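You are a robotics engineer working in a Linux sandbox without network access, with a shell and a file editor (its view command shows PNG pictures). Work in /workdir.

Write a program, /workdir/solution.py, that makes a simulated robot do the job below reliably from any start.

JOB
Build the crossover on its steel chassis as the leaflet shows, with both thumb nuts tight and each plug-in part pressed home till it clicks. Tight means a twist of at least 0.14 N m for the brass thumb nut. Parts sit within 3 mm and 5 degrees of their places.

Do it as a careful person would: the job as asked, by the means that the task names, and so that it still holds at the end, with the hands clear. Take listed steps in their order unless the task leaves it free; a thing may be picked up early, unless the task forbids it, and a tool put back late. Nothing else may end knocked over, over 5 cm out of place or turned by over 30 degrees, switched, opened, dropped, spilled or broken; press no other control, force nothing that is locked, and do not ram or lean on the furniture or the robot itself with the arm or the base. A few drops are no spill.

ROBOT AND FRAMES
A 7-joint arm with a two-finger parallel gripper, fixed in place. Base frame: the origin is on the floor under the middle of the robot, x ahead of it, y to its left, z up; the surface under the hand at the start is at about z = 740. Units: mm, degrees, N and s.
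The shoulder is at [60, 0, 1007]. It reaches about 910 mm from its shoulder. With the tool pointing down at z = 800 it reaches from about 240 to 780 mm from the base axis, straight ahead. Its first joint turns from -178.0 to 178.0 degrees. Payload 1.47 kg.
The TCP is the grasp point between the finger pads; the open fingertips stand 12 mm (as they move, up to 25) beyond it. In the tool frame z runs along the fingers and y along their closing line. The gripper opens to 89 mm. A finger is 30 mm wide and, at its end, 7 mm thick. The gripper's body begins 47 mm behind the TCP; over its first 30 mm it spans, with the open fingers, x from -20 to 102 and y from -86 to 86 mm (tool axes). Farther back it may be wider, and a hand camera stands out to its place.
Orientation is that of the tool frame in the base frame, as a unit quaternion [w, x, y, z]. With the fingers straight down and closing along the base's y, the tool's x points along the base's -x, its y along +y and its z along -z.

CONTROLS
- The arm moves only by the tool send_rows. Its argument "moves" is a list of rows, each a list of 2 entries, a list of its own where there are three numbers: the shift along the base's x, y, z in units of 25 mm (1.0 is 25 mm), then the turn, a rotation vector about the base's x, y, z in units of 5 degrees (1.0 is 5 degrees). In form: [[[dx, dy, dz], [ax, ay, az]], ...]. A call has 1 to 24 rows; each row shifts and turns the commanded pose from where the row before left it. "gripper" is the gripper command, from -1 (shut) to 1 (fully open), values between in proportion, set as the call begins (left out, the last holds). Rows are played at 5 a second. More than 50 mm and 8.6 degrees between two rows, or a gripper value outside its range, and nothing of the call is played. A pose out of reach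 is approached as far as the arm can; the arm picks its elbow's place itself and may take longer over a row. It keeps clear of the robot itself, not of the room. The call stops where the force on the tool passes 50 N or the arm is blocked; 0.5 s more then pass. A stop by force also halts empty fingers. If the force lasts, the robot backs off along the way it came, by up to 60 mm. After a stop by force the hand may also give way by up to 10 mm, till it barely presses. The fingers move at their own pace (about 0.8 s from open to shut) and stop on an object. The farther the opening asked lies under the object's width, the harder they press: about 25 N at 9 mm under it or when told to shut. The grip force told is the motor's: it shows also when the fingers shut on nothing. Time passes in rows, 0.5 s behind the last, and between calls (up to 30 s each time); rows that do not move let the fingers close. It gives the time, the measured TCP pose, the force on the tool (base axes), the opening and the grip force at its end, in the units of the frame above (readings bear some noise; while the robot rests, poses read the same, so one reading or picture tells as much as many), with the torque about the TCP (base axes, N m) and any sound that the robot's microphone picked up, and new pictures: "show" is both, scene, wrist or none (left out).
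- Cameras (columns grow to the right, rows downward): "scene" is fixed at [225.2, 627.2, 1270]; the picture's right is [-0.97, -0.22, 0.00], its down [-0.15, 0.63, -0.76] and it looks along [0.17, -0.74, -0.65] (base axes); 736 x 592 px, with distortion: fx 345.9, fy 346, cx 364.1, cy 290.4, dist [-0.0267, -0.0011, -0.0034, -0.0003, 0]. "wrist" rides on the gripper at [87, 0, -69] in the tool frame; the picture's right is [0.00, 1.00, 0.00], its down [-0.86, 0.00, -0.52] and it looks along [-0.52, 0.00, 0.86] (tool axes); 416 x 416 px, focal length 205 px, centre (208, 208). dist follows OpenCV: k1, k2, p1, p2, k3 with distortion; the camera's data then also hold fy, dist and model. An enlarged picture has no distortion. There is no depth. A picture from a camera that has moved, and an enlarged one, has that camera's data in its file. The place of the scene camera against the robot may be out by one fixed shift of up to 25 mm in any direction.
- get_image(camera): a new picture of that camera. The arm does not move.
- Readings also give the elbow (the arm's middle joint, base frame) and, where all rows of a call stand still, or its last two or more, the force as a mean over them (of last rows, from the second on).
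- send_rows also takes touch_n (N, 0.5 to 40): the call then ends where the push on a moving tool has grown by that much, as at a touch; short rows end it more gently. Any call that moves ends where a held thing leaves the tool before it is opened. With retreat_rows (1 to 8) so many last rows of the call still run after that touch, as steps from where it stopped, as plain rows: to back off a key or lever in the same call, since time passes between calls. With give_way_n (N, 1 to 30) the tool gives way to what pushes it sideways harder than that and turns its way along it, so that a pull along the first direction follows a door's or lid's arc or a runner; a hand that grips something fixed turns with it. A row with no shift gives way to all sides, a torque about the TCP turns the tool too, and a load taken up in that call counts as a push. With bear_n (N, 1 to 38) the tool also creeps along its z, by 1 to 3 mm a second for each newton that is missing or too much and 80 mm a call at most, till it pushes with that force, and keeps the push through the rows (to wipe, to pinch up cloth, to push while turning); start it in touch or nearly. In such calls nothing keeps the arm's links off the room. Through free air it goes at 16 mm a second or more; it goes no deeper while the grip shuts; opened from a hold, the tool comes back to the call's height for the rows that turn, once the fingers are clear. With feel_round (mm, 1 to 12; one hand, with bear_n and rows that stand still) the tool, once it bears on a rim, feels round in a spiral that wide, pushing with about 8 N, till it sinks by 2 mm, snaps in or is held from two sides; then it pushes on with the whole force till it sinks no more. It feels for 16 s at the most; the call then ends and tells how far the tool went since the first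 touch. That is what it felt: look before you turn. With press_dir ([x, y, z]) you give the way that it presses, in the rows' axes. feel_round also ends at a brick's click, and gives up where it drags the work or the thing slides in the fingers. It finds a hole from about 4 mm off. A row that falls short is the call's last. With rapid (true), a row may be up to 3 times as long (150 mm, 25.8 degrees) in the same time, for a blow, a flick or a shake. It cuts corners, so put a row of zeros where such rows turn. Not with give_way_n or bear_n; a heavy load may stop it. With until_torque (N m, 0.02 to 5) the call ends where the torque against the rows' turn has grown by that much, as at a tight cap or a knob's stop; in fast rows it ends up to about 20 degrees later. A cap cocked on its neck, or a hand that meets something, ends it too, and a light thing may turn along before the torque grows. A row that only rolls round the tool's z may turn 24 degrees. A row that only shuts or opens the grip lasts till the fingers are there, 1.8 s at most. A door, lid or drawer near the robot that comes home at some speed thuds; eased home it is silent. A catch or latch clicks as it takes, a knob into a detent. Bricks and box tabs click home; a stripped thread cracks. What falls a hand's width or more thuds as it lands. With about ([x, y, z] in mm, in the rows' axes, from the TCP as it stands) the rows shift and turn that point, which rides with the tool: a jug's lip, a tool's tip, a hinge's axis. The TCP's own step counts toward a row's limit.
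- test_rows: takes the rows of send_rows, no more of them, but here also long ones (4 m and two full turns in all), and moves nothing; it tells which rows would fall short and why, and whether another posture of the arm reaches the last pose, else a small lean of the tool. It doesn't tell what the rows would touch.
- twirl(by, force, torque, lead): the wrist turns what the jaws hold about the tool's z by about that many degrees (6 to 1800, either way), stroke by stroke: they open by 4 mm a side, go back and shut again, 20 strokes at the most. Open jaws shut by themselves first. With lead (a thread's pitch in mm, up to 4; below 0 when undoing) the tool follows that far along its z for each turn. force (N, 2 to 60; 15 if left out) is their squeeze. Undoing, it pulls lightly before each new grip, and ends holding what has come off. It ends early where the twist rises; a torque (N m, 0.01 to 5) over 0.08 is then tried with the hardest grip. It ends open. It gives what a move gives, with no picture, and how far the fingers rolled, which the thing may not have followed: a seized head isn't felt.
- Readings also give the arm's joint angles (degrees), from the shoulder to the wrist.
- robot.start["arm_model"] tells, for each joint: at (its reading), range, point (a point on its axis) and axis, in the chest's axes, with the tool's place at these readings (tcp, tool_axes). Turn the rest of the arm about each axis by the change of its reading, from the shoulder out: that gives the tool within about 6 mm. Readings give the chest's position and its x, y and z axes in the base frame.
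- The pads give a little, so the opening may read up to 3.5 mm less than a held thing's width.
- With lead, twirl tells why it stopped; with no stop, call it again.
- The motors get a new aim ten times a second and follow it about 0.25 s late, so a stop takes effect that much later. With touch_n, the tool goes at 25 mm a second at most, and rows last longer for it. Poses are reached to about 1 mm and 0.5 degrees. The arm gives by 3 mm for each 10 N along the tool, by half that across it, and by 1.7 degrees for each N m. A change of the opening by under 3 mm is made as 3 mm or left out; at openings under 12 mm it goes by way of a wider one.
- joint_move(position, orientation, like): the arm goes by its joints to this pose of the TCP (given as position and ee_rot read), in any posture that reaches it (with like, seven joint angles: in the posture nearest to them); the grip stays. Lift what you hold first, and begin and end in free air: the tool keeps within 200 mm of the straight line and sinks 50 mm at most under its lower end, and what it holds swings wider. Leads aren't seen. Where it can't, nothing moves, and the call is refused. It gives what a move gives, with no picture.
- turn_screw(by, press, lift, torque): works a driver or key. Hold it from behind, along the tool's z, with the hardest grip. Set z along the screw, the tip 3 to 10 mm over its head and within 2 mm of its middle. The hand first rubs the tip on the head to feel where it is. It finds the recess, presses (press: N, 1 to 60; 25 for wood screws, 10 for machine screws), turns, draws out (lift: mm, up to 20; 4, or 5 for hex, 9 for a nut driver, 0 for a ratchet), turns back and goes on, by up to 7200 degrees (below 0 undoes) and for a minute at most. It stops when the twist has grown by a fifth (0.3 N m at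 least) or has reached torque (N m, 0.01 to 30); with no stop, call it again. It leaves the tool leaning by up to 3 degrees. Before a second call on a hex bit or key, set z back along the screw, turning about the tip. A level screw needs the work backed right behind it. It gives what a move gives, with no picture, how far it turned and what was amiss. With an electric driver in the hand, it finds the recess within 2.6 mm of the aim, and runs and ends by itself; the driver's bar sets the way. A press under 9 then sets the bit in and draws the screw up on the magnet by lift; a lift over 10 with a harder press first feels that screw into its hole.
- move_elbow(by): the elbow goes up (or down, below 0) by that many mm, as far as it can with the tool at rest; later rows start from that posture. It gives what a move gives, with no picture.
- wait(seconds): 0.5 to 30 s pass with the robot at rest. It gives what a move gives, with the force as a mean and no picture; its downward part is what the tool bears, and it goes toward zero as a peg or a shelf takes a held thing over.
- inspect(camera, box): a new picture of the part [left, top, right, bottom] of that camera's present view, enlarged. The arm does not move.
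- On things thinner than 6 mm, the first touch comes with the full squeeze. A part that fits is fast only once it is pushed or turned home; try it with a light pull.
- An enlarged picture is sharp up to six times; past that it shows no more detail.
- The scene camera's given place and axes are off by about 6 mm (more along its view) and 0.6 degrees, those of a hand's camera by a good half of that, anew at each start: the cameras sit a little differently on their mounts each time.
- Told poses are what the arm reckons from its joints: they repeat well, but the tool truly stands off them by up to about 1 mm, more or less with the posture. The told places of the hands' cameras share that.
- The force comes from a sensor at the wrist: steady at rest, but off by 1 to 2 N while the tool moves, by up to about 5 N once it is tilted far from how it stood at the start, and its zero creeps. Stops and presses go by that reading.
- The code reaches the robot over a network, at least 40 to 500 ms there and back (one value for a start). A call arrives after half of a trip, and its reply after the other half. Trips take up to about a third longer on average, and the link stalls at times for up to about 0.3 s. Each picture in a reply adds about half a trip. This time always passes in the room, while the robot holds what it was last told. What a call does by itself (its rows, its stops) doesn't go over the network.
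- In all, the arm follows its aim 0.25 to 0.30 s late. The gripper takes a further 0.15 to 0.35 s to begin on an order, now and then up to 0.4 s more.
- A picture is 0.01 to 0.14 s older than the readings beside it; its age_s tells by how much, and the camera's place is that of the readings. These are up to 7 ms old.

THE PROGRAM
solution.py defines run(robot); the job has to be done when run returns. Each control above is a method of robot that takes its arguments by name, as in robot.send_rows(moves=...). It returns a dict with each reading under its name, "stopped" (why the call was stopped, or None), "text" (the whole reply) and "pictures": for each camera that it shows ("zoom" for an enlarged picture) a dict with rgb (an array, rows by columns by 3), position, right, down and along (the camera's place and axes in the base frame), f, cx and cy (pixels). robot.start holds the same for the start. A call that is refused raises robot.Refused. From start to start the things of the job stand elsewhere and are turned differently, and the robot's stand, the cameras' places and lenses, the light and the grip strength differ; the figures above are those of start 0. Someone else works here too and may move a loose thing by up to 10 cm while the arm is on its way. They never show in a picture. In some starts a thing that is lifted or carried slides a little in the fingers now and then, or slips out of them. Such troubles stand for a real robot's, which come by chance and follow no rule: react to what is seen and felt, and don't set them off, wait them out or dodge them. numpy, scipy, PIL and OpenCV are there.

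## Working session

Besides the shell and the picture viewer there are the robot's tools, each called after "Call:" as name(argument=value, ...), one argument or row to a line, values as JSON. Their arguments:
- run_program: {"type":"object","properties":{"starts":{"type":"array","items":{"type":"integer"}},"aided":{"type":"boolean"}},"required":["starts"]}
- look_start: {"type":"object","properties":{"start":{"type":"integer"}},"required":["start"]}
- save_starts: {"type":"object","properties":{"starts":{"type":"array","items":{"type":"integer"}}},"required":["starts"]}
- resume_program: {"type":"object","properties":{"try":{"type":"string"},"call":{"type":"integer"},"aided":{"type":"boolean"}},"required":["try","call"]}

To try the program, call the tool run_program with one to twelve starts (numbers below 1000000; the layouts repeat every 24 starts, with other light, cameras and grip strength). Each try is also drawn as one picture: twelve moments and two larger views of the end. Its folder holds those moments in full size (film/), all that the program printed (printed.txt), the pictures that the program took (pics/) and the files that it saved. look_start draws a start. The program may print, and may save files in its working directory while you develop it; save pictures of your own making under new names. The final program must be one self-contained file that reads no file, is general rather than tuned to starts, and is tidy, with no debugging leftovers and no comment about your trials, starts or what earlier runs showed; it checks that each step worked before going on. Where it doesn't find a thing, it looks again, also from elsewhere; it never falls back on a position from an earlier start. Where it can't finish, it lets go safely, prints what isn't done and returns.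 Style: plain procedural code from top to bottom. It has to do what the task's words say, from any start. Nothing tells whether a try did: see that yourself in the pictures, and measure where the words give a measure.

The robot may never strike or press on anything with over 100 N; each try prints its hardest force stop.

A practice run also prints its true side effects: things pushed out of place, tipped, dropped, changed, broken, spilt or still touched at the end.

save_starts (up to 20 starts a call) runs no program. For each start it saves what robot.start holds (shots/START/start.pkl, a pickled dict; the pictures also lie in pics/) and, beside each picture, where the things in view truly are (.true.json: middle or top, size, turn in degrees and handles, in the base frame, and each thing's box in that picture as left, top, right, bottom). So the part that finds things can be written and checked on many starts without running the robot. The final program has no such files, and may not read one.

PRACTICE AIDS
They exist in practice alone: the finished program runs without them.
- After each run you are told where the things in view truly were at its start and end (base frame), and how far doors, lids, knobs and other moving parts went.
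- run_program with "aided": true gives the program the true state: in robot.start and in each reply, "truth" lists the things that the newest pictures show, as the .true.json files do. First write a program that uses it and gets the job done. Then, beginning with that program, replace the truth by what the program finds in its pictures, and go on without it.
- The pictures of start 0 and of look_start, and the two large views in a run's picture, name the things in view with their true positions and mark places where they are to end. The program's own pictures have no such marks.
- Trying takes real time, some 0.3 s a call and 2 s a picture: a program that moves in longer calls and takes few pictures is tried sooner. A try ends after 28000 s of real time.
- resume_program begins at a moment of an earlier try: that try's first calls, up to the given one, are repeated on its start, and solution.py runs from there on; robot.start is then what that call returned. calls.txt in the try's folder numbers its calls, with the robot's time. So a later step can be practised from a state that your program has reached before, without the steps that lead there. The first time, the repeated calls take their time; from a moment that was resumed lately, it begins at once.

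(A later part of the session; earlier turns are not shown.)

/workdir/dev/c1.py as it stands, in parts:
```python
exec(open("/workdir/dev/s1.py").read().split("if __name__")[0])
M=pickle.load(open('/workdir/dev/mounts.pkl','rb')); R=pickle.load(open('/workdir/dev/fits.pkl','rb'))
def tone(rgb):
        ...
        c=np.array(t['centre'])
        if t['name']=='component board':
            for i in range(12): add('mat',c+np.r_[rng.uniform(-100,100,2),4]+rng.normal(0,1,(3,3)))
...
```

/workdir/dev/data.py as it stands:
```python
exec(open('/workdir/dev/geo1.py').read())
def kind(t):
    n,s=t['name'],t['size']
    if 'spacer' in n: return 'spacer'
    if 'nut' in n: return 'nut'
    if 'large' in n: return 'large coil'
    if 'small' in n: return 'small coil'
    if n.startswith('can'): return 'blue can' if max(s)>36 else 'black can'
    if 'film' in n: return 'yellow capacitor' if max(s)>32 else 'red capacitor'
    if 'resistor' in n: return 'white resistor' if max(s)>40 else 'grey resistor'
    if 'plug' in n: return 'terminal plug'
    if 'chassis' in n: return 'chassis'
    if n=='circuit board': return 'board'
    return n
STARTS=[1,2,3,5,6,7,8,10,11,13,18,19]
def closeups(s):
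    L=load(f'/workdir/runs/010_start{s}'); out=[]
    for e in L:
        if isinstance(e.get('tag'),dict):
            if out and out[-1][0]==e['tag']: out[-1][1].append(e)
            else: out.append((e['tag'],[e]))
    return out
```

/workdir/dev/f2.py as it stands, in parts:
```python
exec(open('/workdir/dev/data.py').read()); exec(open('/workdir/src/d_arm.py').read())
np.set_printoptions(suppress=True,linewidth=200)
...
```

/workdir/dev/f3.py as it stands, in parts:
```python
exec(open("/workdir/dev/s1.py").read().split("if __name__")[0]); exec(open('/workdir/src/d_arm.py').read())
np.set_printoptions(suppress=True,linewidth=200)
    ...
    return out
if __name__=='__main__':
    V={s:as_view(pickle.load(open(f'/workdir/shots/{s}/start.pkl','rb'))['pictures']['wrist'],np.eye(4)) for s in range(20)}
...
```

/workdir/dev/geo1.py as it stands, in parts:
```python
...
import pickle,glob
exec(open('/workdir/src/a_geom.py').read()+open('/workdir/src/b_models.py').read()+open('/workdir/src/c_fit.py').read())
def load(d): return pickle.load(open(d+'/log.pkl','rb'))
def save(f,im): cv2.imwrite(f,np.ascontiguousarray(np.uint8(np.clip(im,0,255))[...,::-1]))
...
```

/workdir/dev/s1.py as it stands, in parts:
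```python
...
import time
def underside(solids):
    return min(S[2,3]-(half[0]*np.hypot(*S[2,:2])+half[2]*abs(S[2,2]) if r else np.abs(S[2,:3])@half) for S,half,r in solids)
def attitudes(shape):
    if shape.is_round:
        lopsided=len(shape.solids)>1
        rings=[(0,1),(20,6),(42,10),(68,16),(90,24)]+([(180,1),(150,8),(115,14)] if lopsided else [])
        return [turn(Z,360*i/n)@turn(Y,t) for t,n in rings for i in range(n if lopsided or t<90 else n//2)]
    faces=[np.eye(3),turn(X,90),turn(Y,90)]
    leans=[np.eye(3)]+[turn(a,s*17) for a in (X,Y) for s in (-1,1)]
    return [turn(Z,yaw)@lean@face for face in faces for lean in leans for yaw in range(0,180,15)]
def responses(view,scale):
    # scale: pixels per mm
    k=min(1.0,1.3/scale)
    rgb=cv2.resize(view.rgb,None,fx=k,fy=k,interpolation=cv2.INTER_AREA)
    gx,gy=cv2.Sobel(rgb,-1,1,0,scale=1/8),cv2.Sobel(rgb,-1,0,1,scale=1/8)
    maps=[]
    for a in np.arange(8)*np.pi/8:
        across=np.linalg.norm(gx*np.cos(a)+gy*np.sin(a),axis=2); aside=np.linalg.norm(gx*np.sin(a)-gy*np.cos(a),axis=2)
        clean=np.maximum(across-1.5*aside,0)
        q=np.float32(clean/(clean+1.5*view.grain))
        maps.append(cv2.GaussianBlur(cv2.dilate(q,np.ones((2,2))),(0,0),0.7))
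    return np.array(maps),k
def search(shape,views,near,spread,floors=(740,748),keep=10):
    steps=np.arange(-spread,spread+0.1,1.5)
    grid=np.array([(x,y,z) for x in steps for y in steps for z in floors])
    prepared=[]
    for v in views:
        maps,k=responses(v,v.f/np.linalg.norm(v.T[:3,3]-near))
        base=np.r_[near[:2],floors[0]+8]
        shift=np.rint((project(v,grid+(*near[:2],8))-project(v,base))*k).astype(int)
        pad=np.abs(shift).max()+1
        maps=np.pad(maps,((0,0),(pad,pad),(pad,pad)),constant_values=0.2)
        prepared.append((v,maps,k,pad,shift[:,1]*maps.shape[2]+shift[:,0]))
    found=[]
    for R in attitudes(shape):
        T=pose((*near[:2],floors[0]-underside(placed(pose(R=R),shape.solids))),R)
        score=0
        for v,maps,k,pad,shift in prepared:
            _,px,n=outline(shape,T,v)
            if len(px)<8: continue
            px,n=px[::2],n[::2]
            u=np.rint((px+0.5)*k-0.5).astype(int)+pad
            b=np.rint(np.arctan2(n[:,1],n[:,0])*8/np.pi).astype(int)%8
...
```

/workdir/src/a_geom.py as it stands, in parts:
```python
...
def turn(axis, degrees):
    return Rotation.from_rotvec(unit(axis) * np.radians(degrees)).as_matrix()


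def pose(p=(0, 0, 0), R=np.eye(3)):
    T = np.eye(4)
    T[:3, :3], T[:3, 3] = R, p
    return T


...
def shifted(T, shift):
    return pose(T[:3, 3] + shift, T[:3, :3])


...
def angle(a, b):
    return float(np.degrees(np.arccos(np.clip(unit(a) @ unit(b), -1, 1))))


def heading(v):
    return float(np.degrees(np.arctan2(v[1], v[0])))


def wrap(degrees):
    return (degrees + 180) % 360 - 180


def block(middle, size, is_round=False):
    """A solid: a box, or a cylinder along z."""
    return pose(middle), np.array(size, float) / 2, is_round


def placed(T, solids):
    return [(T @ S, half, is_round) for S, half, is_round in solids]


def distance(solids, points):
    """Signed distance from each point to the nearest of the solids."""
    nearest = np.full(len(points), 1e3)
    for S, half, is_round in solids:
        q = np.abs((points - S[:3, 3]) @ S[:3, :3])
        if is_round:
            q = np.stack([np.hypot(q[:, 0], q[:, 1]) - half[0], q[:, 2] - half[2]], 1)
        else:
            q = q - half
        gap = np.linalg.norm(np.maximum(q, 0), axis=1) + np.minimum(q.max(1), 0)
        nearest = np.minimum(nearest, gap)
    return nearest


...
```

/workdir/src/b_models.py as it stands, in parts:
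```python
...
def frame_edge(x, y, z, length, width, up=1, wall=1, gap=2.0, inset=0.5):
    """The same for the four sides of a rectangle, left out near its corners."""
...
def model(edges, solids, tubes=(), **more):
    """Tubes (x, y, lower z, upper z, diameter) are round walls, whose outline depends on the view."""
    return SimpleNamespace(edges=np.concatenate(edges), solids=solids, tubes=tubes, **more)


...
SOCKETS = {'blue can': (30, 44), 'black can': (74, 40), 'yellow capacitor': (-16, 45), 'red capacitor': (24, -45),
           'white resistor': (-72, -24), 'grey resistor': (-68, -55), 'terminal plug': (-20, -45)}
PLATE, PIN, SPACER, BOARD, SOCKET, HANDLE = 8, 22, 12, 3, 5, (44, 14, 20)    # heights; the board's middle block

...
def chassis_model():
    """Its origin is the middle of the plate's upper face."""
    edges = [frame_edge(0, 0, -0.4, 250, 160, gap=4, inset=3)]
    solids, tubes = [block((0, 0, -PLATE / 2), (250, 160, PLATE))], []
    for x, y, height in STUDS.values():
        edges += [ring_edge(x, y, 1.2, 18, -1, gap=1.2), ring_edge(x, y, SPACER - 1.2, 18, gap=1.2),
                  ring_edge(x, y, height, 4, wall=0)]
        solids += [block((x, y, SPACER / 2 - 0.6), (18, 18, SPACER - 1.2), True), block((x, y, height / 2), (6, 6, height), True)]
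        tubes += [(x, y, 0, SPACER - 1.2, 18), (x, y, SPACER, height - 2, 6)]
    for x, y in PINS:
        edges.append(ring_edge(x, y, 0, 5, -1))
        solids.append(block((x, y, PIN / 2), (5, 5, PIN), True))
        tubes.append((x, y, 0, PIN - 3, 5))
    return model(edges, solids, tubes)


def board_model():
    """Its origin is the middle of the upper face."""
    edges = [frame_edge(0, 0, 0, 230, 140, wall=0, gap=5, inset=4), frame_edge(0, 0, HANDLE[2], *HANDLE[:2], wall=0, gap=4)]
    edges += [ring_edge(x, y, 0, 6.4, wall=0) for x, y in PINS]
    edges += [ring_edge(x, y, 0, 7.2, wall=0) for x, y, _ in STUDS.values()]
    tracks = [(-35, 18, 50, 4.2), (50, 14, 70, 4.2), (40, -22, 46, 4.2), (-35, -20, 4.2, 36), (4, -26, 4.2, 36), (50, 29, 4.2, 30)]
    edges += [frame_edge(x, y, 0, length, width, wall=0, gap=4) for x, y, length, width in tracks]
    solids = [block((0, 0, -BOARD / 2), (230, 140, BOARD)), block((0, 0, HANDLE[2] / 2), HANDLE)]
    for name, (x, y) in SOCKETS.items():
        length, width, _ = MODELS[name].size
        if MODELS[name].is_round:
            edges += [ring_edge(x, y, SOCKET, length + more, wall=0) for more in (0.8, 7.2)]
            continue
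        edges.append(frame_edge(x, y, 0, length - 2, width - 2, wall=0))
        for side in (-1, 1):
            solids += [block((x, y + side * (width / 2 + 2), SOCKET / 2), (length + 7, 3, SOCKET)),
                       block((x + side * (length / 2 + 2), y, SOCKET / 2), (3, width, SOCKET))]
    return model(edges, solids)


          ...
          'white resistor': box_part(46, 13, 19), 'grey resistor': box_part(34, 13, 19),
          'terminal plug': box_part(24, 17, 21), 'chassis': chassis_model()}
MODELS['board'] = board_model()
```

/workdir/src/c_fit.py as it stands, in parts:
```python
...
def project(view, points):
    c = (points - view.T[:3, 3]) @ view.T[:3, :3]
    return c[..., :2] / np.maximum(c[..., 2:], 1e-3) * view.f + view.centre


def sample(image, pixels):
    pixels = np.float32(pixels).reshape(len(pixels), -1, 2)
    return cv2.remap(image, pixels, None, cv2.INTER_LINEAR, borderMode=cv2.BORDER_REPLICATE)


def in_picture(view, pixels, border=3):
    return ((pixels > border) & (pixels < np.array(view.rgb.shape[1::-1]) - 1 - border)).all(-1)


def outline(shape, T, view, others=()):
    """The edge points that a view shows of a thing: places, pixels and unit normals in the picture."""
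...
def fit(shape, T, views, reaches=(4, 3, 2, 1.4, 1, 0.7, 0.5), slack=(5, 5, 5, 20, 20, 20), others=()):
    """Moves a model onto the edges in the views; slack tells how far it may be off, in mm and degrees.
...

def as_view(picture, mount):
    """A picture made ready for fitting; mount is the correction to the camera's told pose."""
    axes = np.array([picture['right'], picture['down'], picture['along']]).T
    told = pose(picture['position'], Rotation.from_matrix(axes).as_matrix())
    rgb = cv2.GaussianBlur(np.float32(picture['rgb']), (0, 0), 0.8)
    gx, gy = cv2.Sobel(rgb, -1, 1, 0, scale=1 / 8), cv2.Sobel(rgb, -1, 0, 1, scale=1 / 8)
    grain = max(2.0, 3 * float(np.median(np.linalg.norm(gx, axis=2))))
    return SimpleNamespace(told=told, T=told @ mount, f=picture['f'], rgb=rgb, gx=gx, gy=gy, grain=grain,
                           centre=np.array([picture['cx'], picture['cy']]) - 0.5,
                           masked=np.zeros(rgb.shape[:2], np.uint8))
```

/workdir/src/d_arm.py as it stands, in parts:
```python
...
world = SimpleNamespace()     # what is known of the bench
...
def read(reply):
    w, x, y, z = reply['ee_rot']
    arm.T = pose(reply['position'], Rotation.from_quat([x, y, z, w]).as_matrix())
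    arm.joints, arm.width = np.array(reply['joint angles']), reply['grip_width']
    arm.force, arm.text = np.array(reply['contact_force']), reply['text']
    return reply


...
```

View /tmp/m2.png

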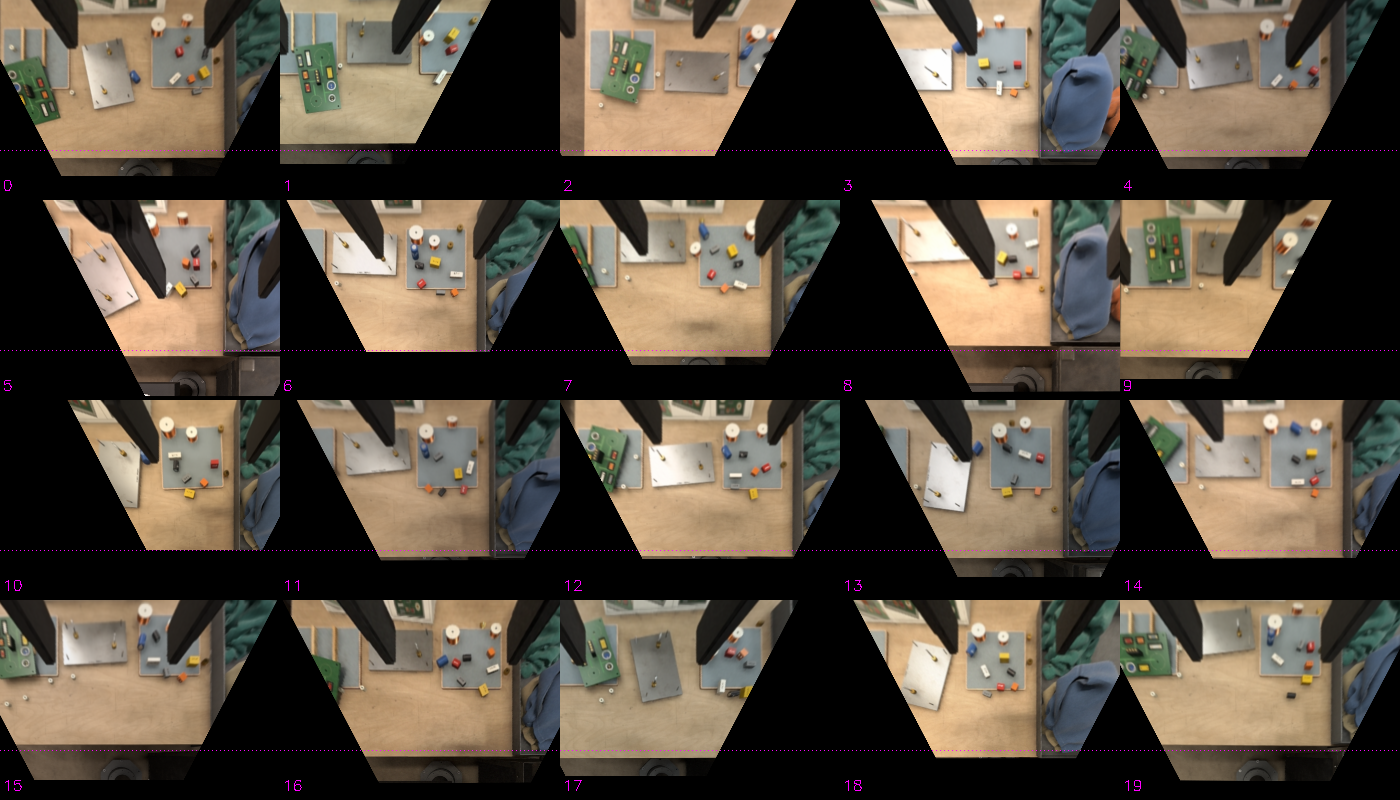

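```bash
cd /workdir && python3 - <<'E'
s=open('src/a_geom.py').read()
s=s.replace('''def distance(solids, points):''','''def underside(solids):
    """The height of the lowest point of some solids."""
    return min(S[2, 3] - (half[0] * np.hypot(*S[2, :2]) + half[2] * abs(S[2, 2]) if is_round else np.abs(S[2, :3]) @ half)
               for S, half, is_round in solids)


def distance(solids, points):''')
open('src/a_geom.py','w').write(s)
s=open('src/b_models.py').read()
s=s.replace('''MODELS = {'spacer\'''','''def mat_model(length, width, sticks=()):
    """Its origin is the middle of the upper face, which is grey-blue inside a wooden rim."""
    edges = [frame_edge(0, 0, 0, length - 8, width - 8, wall=0, gap=5, inset=8)]
    edges += [frame_edge(x, 40, 12, 10, 160, wall=0, gap=5) for x in sticks]
    solids = [block((0, 0, -MAT / 2), (length, width, MAT))] + [block((x, 40, 6), (10, 160, 12)) for x in sticks]
    return model(edges, solids, size=np.array([length, width, MAT]))


MODELS = {'spacer\'''')
s=s.replace("PLATE, PIN, SPACER, BOARD, SOCKET, HANDLE = 8, 22, 12, 3, 5, (44, 14, 20)    # heights; the board's middle block",
"MAT, PLATE, PIN, SPACER, BOARD, SOCKET = 8, 8, 22, 12, 3, 5      # heights\nHANDLE = (44, 14, 20)      # the block in the middle of the board")
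s=s.replace("    return model(edges, solids, tubes)\n","    return model(edges, solids, tubes, size=np.array([250, 160, PLATE]))\n")
s=s.replace("    return model(edges, solids)\n","    return model(edges, solids, size=np.array([230, 140, BOARD]))\n")
s=s.replace("'chassis': chassis_model()}","'chassis': chassis_model(),\n          'parts mat': mat_model(240, 240), 'board rest': mat_model(260, 240, (-40, 40))}")
s+='''
# Colours against that of the bench's wood, as logarithms: red over green, green over blue, and
# brightness; then how far each may stray.
NEUTRAL, BLUE_GREY = ((-0.14, -0.21, 0.3), (0.035, 0.04, 0.6)), ((-0.21, -0.25, 0.0), (0.035, 0.04, 0.5))
WHITE = ((-0.135, -0.165, 0.45), (0.04, 0.045, 0.35))
TONES = {'wood': ((0, 0, 0), (0.05, 0.06, 0.4)), 'chassis': NEUTRAL, 'parts mat': BLUE_GREY, 'board rest': BLUE_GREY,
         'board': ((-0.42, 0.07, -0.4), (0.17, 0.13, 0.6)), 'large coil': WHITE, 'small coil': WHITE, 'white resistor': WHITE,
         'spacer': ((-0.11, -0.12, 0.35), (0.04, 0.045, 0.35)), 'nut': ((0.07, 0.5, -0.3), (0.12, 0.22, 1.0)),
         'blue can': ((-0.5, -0.65, -0.4), (0.22, 0.2, 0.8)), 'black can': ((-0.13, -0.22, -1.2), (0.08, 0.08, 0.55)),
         'yellow capacitor': ((0.02, 0.9, 0.2), (0.11, 0.4, 0.5)), 'red capacitor': ((0.75, -0.15, -0.6), (0.4, 0.14, 0.8)),
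         'grey resistor': ((-0.16, -0.22, -0.25), (0.025, 0.03, 0.35)), 'terminal plug': ((0.45, 0.5, -0.2), (0.2, 0.3, 0.6))}
'''
open('src/b_models.py','w').write(s)
s=open('src/c_fit.py').read()
i=s.index('def as_view')
s=s[:i]+'''def attitudes(shape):
    """A coarse choice of all the ways in which a part may lie."""
    if not shape.is_round:
        faces = np.eye(3), turn(X, 90), turn(Y, 90)
        leans = [np.eye(3)] + [turn(axis, by) for axis in (X, Y) for by in (-17, 17)]
        return [turn(Z, yaw) @ lean @ face for face in faces for lean in leans for yaw in range(0, 180, 15)]
    rings = [(0, 1), (20, 6), (42, 10), (68, 16), (90, 24)]
    if len(shape.solids) > 1:
        rings += [(115, 14), (150, 8), (180, 1)]
    return [turn(Z, 360 * i / n) @ turn(Y, tilt) for tilt, n in rings for i in range(n)]


def edge_maps(view, shrink):
    """How strong an edge lies at each pixel of the shrunk picture, for each of eight directions."""
    rgb = cv2.resize(view.rgb, None, fx=shrink, fy=shrink, interpolation=cv2.INTER_AREA)
    gx, gy = cv2.Sobel(rgb, -1, 1, 0, scale=1 / 8), cv2.Sobel(rgb, -1, 0, 1, scale=1 / 8)
    maps = []
    for a in np.arange(8) * np.pi / 8:
        across = np.linalg.norm(gx * np.cos(a) + gy * np.sin(a), axis=2)
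        clean = np.maximum(across - 1.5 * np.linalg.norm(gx * np.sin(a) - gy * np.cos(a), axis=2), 0)
        maps.append(cv2.GaussianBlur(cv2.dilate(np.float32(clean / (clean + 1.5 * view.grain)), np.ones((2, 2))), (0, 0), 0.7))
    return np.array(maps)


def search(shape, views, near, spread, floors, others=()):
    """Tries a part in every attitude at every place within spread of near, lying at one of the heights floors.
    Gives the likeliest poses, refined, each with its support."""
    steps = np.arange(-spread, spread + 0.1, 1.5)
    moves = np.array([(x, y, z - floors[0]) for x in steps for y in steps for z in floors])
    base, layers = np.r_[near[:2], floors[0] + shape.size.min() / 2], []
    for view in views:
        shrink = min(1.0, 1.3 * np.linalg.norm(view.T[:3, 3] - base) / view.f)
        shifts = np.rint((project(view, base + moves) - project(view, base)) * shrink).astype(int)
        pad = np.abs(shifts).max() + 1
        maps = np.pad(edge_maps(view, shrink), ((0, 0), (pad, pad), (pad, pad)), constant_values=0.2)
        layers.append((view, shrink, pad, maps, shifts @ (1, maps.shape[2])))
    found = []
    for R in attitudes(shape):
        T, score = pose((*near[:2], floors[0] - underside(placed(pose(R=R), shape.solids))), R), np.zeros(len(moves))
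        for view, shrink, pad, maps, shifts in layers:
            _, pixels, normals = (a[::2] for a in outline(shape, T, view))
            if len(pixels) > 4:
                u, v = np.rint((pixels.T + 0.5) * shrink - 0.5).astype(int) + pad
                way = np.rint(np.arctan2(normals[:, 1], normals[:, 0]) * 8 / np.pi).astype(int) % 8
                score += maps.ravel()[np.ravel_multi_index((way, v, u), maps.shape)[:, None] + shifts].mean(0)
        found.append((score.max(), shifted(T, moves[score.argmax()])))
    found.sort(key=lambda f: -f[0])
    return [fit(shape, T, views, (3, 2.5, 2, 1.5, 1.2, 1, 0.7, 0.5, 0.5), (3, 3, 3, 20, 20, 20), others) for _, T in found[:12]]


def tone(rgb):
    red, green, blue = np.moveaxis(np.log(rgb + 4.0), -1, 0)
    return np.stack([red - green, green - blue, green], -1)


def likeness(tones, kind):
    middle, spread = np.float32(TONES[kind])
    return np.exp(-0.5 * (((tones - middle) / spread) ** 2).sum(-1))


def as_view(picture, offset, mount):
    """A picture made ready for fitting; offset and mount correct the camera's told pose."""
    axes = np.array([picture['right'], picture['down'], picture['along']]).T
    told = pose(picture['position'] - offset, Rotation.from_matrix(axes).as_matrix())
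    rgb = cv2.GaussianBlur(np.float32(picture['rgb']), (0, 0), 0.8)
    gx, gy = cv2.Sobel(rgb, -1, 1, 0, scale=1 / 8), cv2.Sobel(rgb, -1, 0, 1, scale=1 / 8)
    grain = max(2.0, 3 * float(np.median(np.linalg.norm(gx, axis=2))))
    return SimpleNamespace(told=told, T=told @ mount, f=picture['f'], rgb=rgb, gx=gx, gy=gy, grain=grain,
                           centre=np.array([picture['cx'], picture['cy']]) - 0.5,
                           masked=np.zeros(rgb.shape[:2], np.uint8))
'''
open('src/c_fit.py','w').write(s)
E
sed -i 's/^def load(d)/_av=as_view\ndef as_view(p,m,off=np.zeros(3)): return _av(p,off,m)\ndef load(d)/' dev/geo1.py
cat > src/e_survey.py <<'E'

# ---------------------------------------------------------------- finding the things on the bench

CELL, CORNER = 2.0, np.array([180.0, -640.0])      # a map of the bench, x along its rows
CELLS = np.stack(np.meshgrid(np.arange(420), np.arange(740), indexing='ij'), -1) * CELL + CORNER
NEEDED = {'large coil': 1, 'small coil': 1, **dict.fromkeys(SOCKETS, 1), 'nut': 2, 'spacer': 4}


def thing(kind, T, score=1.0):
    return SimpleNamespace(kind=kind, shape=MODELS[kind], T=T, score=score, fitted=False)


def solids_but(*left_out):
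    return [solid for t in world.things if not any(t is other for other in left_out) for solid in placed(t.T, t.shape.solids)]


def on_map(image, points):
    return sample(image, ((points[..., :2] - CORNER) / CELL)[..., ::-1].reshape(-1, 1, 2)[:32000])[:, 0]


def cell_points(height):
    return np.dstack([CELLS, np.full(CELLS.shape[:2], height)])


def from_above(view, height):
    """A view's colours laid out on the map, and where it has any."""
    pixels = project(view, cell_points(height))
    seen = in_picture(view, pixels, 1) & (sample(view.masked, pixels) == 0)
    return sample(view.tones, pixels), seen


def set_tones(view):
    """Takes the colour cast and the exposure out of a view, by the wood in it."""
    tones = tone(view.rgb) - np.float32([*world.wood, 0])
    wood = np.abs(tones[..., :2]).max(-1) < 0.05
    tones[..., 2] -= np.percentile(tones[wood, 2], 65) if wood.mean() > 0.08 else np.percentile(tones[..., 2], 65)
    view.tones = tones


def wood_colour(views):
    """The commonest warm colour."""
    tones = np.concatenate([tone(view.rgb[::3, ::3]).reshape(-1, 3) for view in views])
    counts = np.float32(np.histogram2d(tones[:, 0], tones[:, 1], 60, [(0.05, 0.65), (0.15, 0.75)])[0])
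    peak = np.unravel_index(cv2.GaussianBlur(counts, (0, 0), 1.5).argmax(), counts.shape)
    return np.array(peak) * 0.01 + (0.055, 0.155)


def colour_map(layers, kind):
    total = sum(likeness(tones, kind) * seen for tones, seen in layers)
    return np.float32(total / np.maximum(sum(seen.astype(int) for _, seen in layers), 1))


def peaks(image, apart, count):
    image, found = image.copy(), []
    for _ in range(count):
        i, j = np.unravel_index(image.argmax(), image.shape)
        found.append((float(image[i, j]), CELLS[i, j]))
        cv2.circle(image, (int(j), int(i)), int(apart / CELL), -9.0, -1)
    return found


def rectangle(length, width, yaw, cell):
    reach = int(np.hypot(length, width) / 2 / cell) + 8
    grid = np.stack(np.meshgrid(*[np.arange(-reach, reach + 1) * cell] * 2, indexing='ij'), -1) @ turn(Z, yaw)[:2, :2]
    return np.float32((np.abs(grid) < (length / 2, width / 2)).all(-1))


def views_of(views, point, most=3):
    shown = [view for view in views if in_picture(view, project(view, point), 12)]
    return sorted(shown, key=lambda view: np.linalg.norm(view.T[:3, 3] - point))[:most]


def find_plate(kind, views, layers, height, leans=(np.eye(3),)):
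    """Finds one of the large flat things as an oblong of its colour, then by its edges."""
    shape, colour, guesses = MODELS[kind], colour_map(layers, kind), []
    colour[distance(solids_but(), cell_points(height - 2).reshape(-1, 3)).reshape(colour.shape) < 0] = 0
    length, width = shape.size[:2]
    for yaw in range(0, 180, 4):
        inner, outer = rectangle(length, width, yaw, CELL), rectangle(length + 20, width + 20, yaw, CELL)
        inner = np.pad(inner, (len(outer) - len(inner)) // 2)
        match = cv2.filter2D(colour, -1, inner / inner.sum() - 0.6 * (outer - inner) / (outer - inner).sum(), borderType=cv2.BORDER_CONSTANT)
        guesses += [(score, place, yaw) for score, place in peaks(match, 100, 2)]
    guesses.sort(key=lambda guess: -guess[0])
    chosen, best = [], thing(kind, None, 0.0)
    for score, place, yaw in guesses:
        if len(chosen) < 4 and all(np.linalg.norm(place - p) > 25 or abs(wrap(2 * (yaw - y))) > 12 for p, y in chosen):
            chosen.append((place, yaw))
            point, others = np.r_[place, height], solids_but()
            near = [view for view in views if in_picture(view, project(view, point), -60)]
            for flip, lean in itertools.product((0, 180), leans):
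                slack = (9, 9, 9, 5, 5, 5) if len(leans) > 1 else (9, 9, 0.3, 0.02, 0.02, 5)
                T, support = fit(shape, pose(point, lean @ turn(Z, yaw + flip)), near, (12, 9, 6, 4, 3, 2, 1.5, 1.2, 1.2), slack, others)
                if support * score > best.score:
                    best = thing(kind, T, support * score)
    return best
E
cat > dev/v1.py <<'E'
exec(open('/workdir/dev/data.py').read()); as_view=_av
exec(open('/workdir/src/d_arm.py').read()+open('/workdir/src/e_survey.py').read())
import time
np.set_printoptions(suppress=True,linewidth=200)
M=pickle.load(open('/workdir/dev/mounts.pkl','rb'))
def setup(s):
    L=load(f'/workdir/runs/010_start{s}'); truth=L[-1]['truth']
    V=[as_view(e['pic'],np.zeros(3),M[s]) for e in L if e.get('tag')=='survey']
    world.table=740.; world.things=[]; world.wood=wood_colour(V)
    for v in V: set_tones(v)
    return V,truth
def job(s):
    cv2.setNumThreads(1); t0=time.process_time(); V,truth=setup(s); out=f'{s} {world.wood.round(2)}'
    layers=[from_above(v,750) for v in V]
    leans=[np.eye(3)]+[turn(a,b) for a in (X,Y) for b in (-7,7)]
    for k,h,l in (('board',760,leans),('chassis',748,leans[:1]),('parts mat',748,leans[:1]),('board rest',748,leans[:1])):
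        t=find_plate(k,V,layers,h,l); world.things.append(t)
        tr=[x for x in truth if kind(x).replace('component board','parts mat').replace('circuit board rest','board rest')==k]
        out+=f"\n  {k} {t.score:.2f} {t.T[:3,3].round(1)} {heading(t.T[:3,0]):.1f} tilt {angle(t.T[:3,2],Z):.1f}"+(f" | {tr[0]['centre']} {tr[0]['yaw']} {tr[0]['tilt']}" if tr else '')
    return out+f' t={time.process_time()-t0:.1f}'
if __name__=='__main__':
    from multiprocessing import Pool
    print('\n'.join(Pool(2).map(job,STARTS)))
E
export OMP_NUM_THREADS=1 OPENBLAS_NUM_THREADS=1; time python3 dev/v1.py
```

```text
1 [0.12 0.24]
  board 0.17 [565.8 403.7 761.1] -171.8 tilt 8.0 | [565.0, 402.0, 768.0] -172.0 8
  chassis 0.25 [714.7 172.6 749.5] -89.8 tilt 0.0 | [715.0, 170.0, 770.0] -90.0 0
  parts mat 0.20 [ 714.1 -108.5  748.4] 90.1 tilt 0.0 | [715.0, -110.0, 744.0] -90.0 0
  board rest 0.21 [714.6 461.6 748.2] -89.8 tilt 0.0 | [715.0, 460.0, 750.0] -90.0 0 t=14.7
2 [0.22 0.28]
  board 0.19 [620.4 294.7 763.6] 164.3 tilt 0.4 | [620.0, 294.0, 772.0] 164.0 0
  chassis 0.28 [617.8  17.5 748.6] 87.2 tilt 0.0 | [617.0, 18.0, 770.0] 87.0 0
  parts mat 0.17 [ 673.8 -266.8  748.1] -4.6 tilt 0.0
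  board rest 0.19 [665.5 310.6 748.1] 89.8 tilt 0.0 t=14.2
3 [0.16 0.22]
  board 0.27 [644.8 516.  765.3] 67.3 tilt 0.3 | [641.0, 516.0, 772.0] 67.0 0
  chassis 0.29 [618.6 235.9 749.1] 89.9 tilt 0.0 | [615.0, 236.0, 770.0] 90.0 0
  parts mat 0.45 [668.2 -60.1 748.7] -0.1 tilt 0.0 | [665.0, -60.0, 744.0] -90.0 0
  board rest 0.18 [669.1 509.6 748.8] -90.2 tilt 0.0 | [665.0, 510.0, 750.0] -90.0 0 t=12.8
5 [0.24 0.28]
  board 0.28 [736.2 417.2 762. ] 1.1 tilt 0.3 | [735.0, 418.0, 772.0] 1.0 0
  chassis 0.26 [573.  131.7 747.8] -153.7 tilt 0.0 | [572.0, 132.0, 770.0] -154.0 0
  parts mat 0.25 [ 665.7 -160.3  747.4] 89.9 tilt 0.0
  board rest 0.15 [666.1 408.8 747.6] -90.3 tilt 0.0 t=13.1
6 [0.2  0.26]
  board 0.29 [515.1 495.9 759. ] -130.3 tilt 8.0 | [513.0, 496.0, 768.0] -130.0 8
  chassis 0.24 [682.9 218.2 747.6] -91.9 tilt 0.0 | [681.0, 219.0, 770.0] -92.0 0
  parts mat 0.36 [665.8 -60.8 746.8] 179.9 tilt 0.0 | [665.0, -60.0, 744.0] -90.0 0
  board rest 0.30 [666.2 509.3 747.2] -90.1 tilt 0.0 | [665.0, 510.0, 750.0] -90.0 0 t=12.2
7 [0.18 0.29]
  board 0.16 [630.  501.7 763.2] 20.1 tilt 0.8 | [630.0, 501.0, 772.0] 20.0 0
  chassis 0.27 [719.9 187.1 748.8] -89.3 tilt 0.0 | [719.0, 186.0, 770.0] -89.0 0
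  parts mat 0.35 [ 664.8 -108.5  746.5] -90.0 tilt 0.0 | [665.0, -110.0, 744.0] -90.0 0
  board rest 0.19 [664.7 461.1 746.2] -90.0 tilt 0.0 | [665.0, 460.0, 750.0] -90.0 0 t=12.4
8 [0.26 0.32]
  board 0.22 [670.9 513.9 764.1] -165.4 tilt 0.3 | [668.0, 512.0, 772.0] -165.0 0
  chassis 0.25 [741.  176.4 748.4] -87.2 tilt 0.0 | [737.0, 174.0, 770.0] -87.0 0
  parts mat 0.34 [ 717.4 -107.   747.9] -0.2 tilt 0.0
  board rest 0.23 [717.8 462.1 747.7] -90.2 tilt 0.0 t=12.0
10 [0.22 0.34]
  board 0.20 [594.7 346.7 763.3] -65.7 tilt 0.2 | [594.0, 346.0, 772.0] -66.0 0
  chassis 0.31 [602.5  74.1 748.1] -3.7 tilt 0.0 | [601.0, 74.0, 770.0] -4.0 0
  parts mat 0.53 [ 670.1 -208.8  747.1] -177.9 tilt 0.0 | [669.0, -209.0, 744.0] -88.0 0
  board rest 0.20 [666.1 360.7 746.7] 90.0 tilt 0.0 | [665.0, 360.0, 750.0] -90.0 0 t=15.3
11 [0.2  0.26]
  board 0.24 [556.6 435.9 760.4] 144.0 tilt 7.7 | [554.0, 435.0, 770.0] 144.0 8
  chassis 0.29 [687.5 163.2 748.4] -84.7 tilt 0.0 | [685.0, 162.0, 770.0] -85.0 0
  parts mat 0.37 [ 667.1 -109.3  747.2] -89.9 tilt 0.0 | [665.0, -110.0, 744.0] -90.0 0
  board rest 0.25 [666.8 460.7 747.1] -89.9 tilt 0.0 | [665.0, 460.0, 750.0] -90.0 0 t=13.2
13 [0.16 0.24]
  board 0.26 [668.9 444.1 762.9] -10.0 tilt 0.1 | [669.0, 444.0, 772.0] -10.0 0
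  chassis 0.35 [587.3 121.  747.6] 172.0 tilt 0.0 | [588.0, 121.0, 770.0] 172.0 0
  parts mat 0.46 [ 664.9 -159.7  746.8] 90.1 tilt 0.0
  board rest 0.21 [664.9 410.1 747. ] -90.0 tilt 0.0 t=12.8
18 [0.2 0.3]
  board 0.24 [510.3 475.8 758.7] 32.1 tilt 6.9 | [507.0, 476.0, 768.0] 32.0 7
  chassis 0.21 [600.5 218.8 748.9] 166.0 tilt 0.0 | [599.0, 219.0, 770.0] 166.0 0
  parts mat 0.35 [667.5 -60.1 747.6] 180.0 tilt 0.0 | [665.0, -60.0, 744.0] -90.0 0
  board rest 0.32 [667.6 509.3 747.7] -90.1 tilt 0.0 | [665.0, 510.0, 750.0] -90.0 0 t=12.9
19 [0.16 0.28]
  board 0.16 [657.8 469.3 765.8] 92.3 tilt 8.4 | [656.0, 466.0, 769.0] 92.0 9
  chassis 0.18 [764.5 163.4 749.3] 97.1 tilt 0.0 | [762.0, 160.0, 770.0] 97.0 0
  parts mat 0.28 [ 715.4 -107.   749.4] -90.3 tilt 0.0
  board rest 0.11 [716.7 462.9 749. ] -90.2 tilt 0.0 t=12.9
real	1m23.094s
user	2m36.833s
sys	0m2.152s
```

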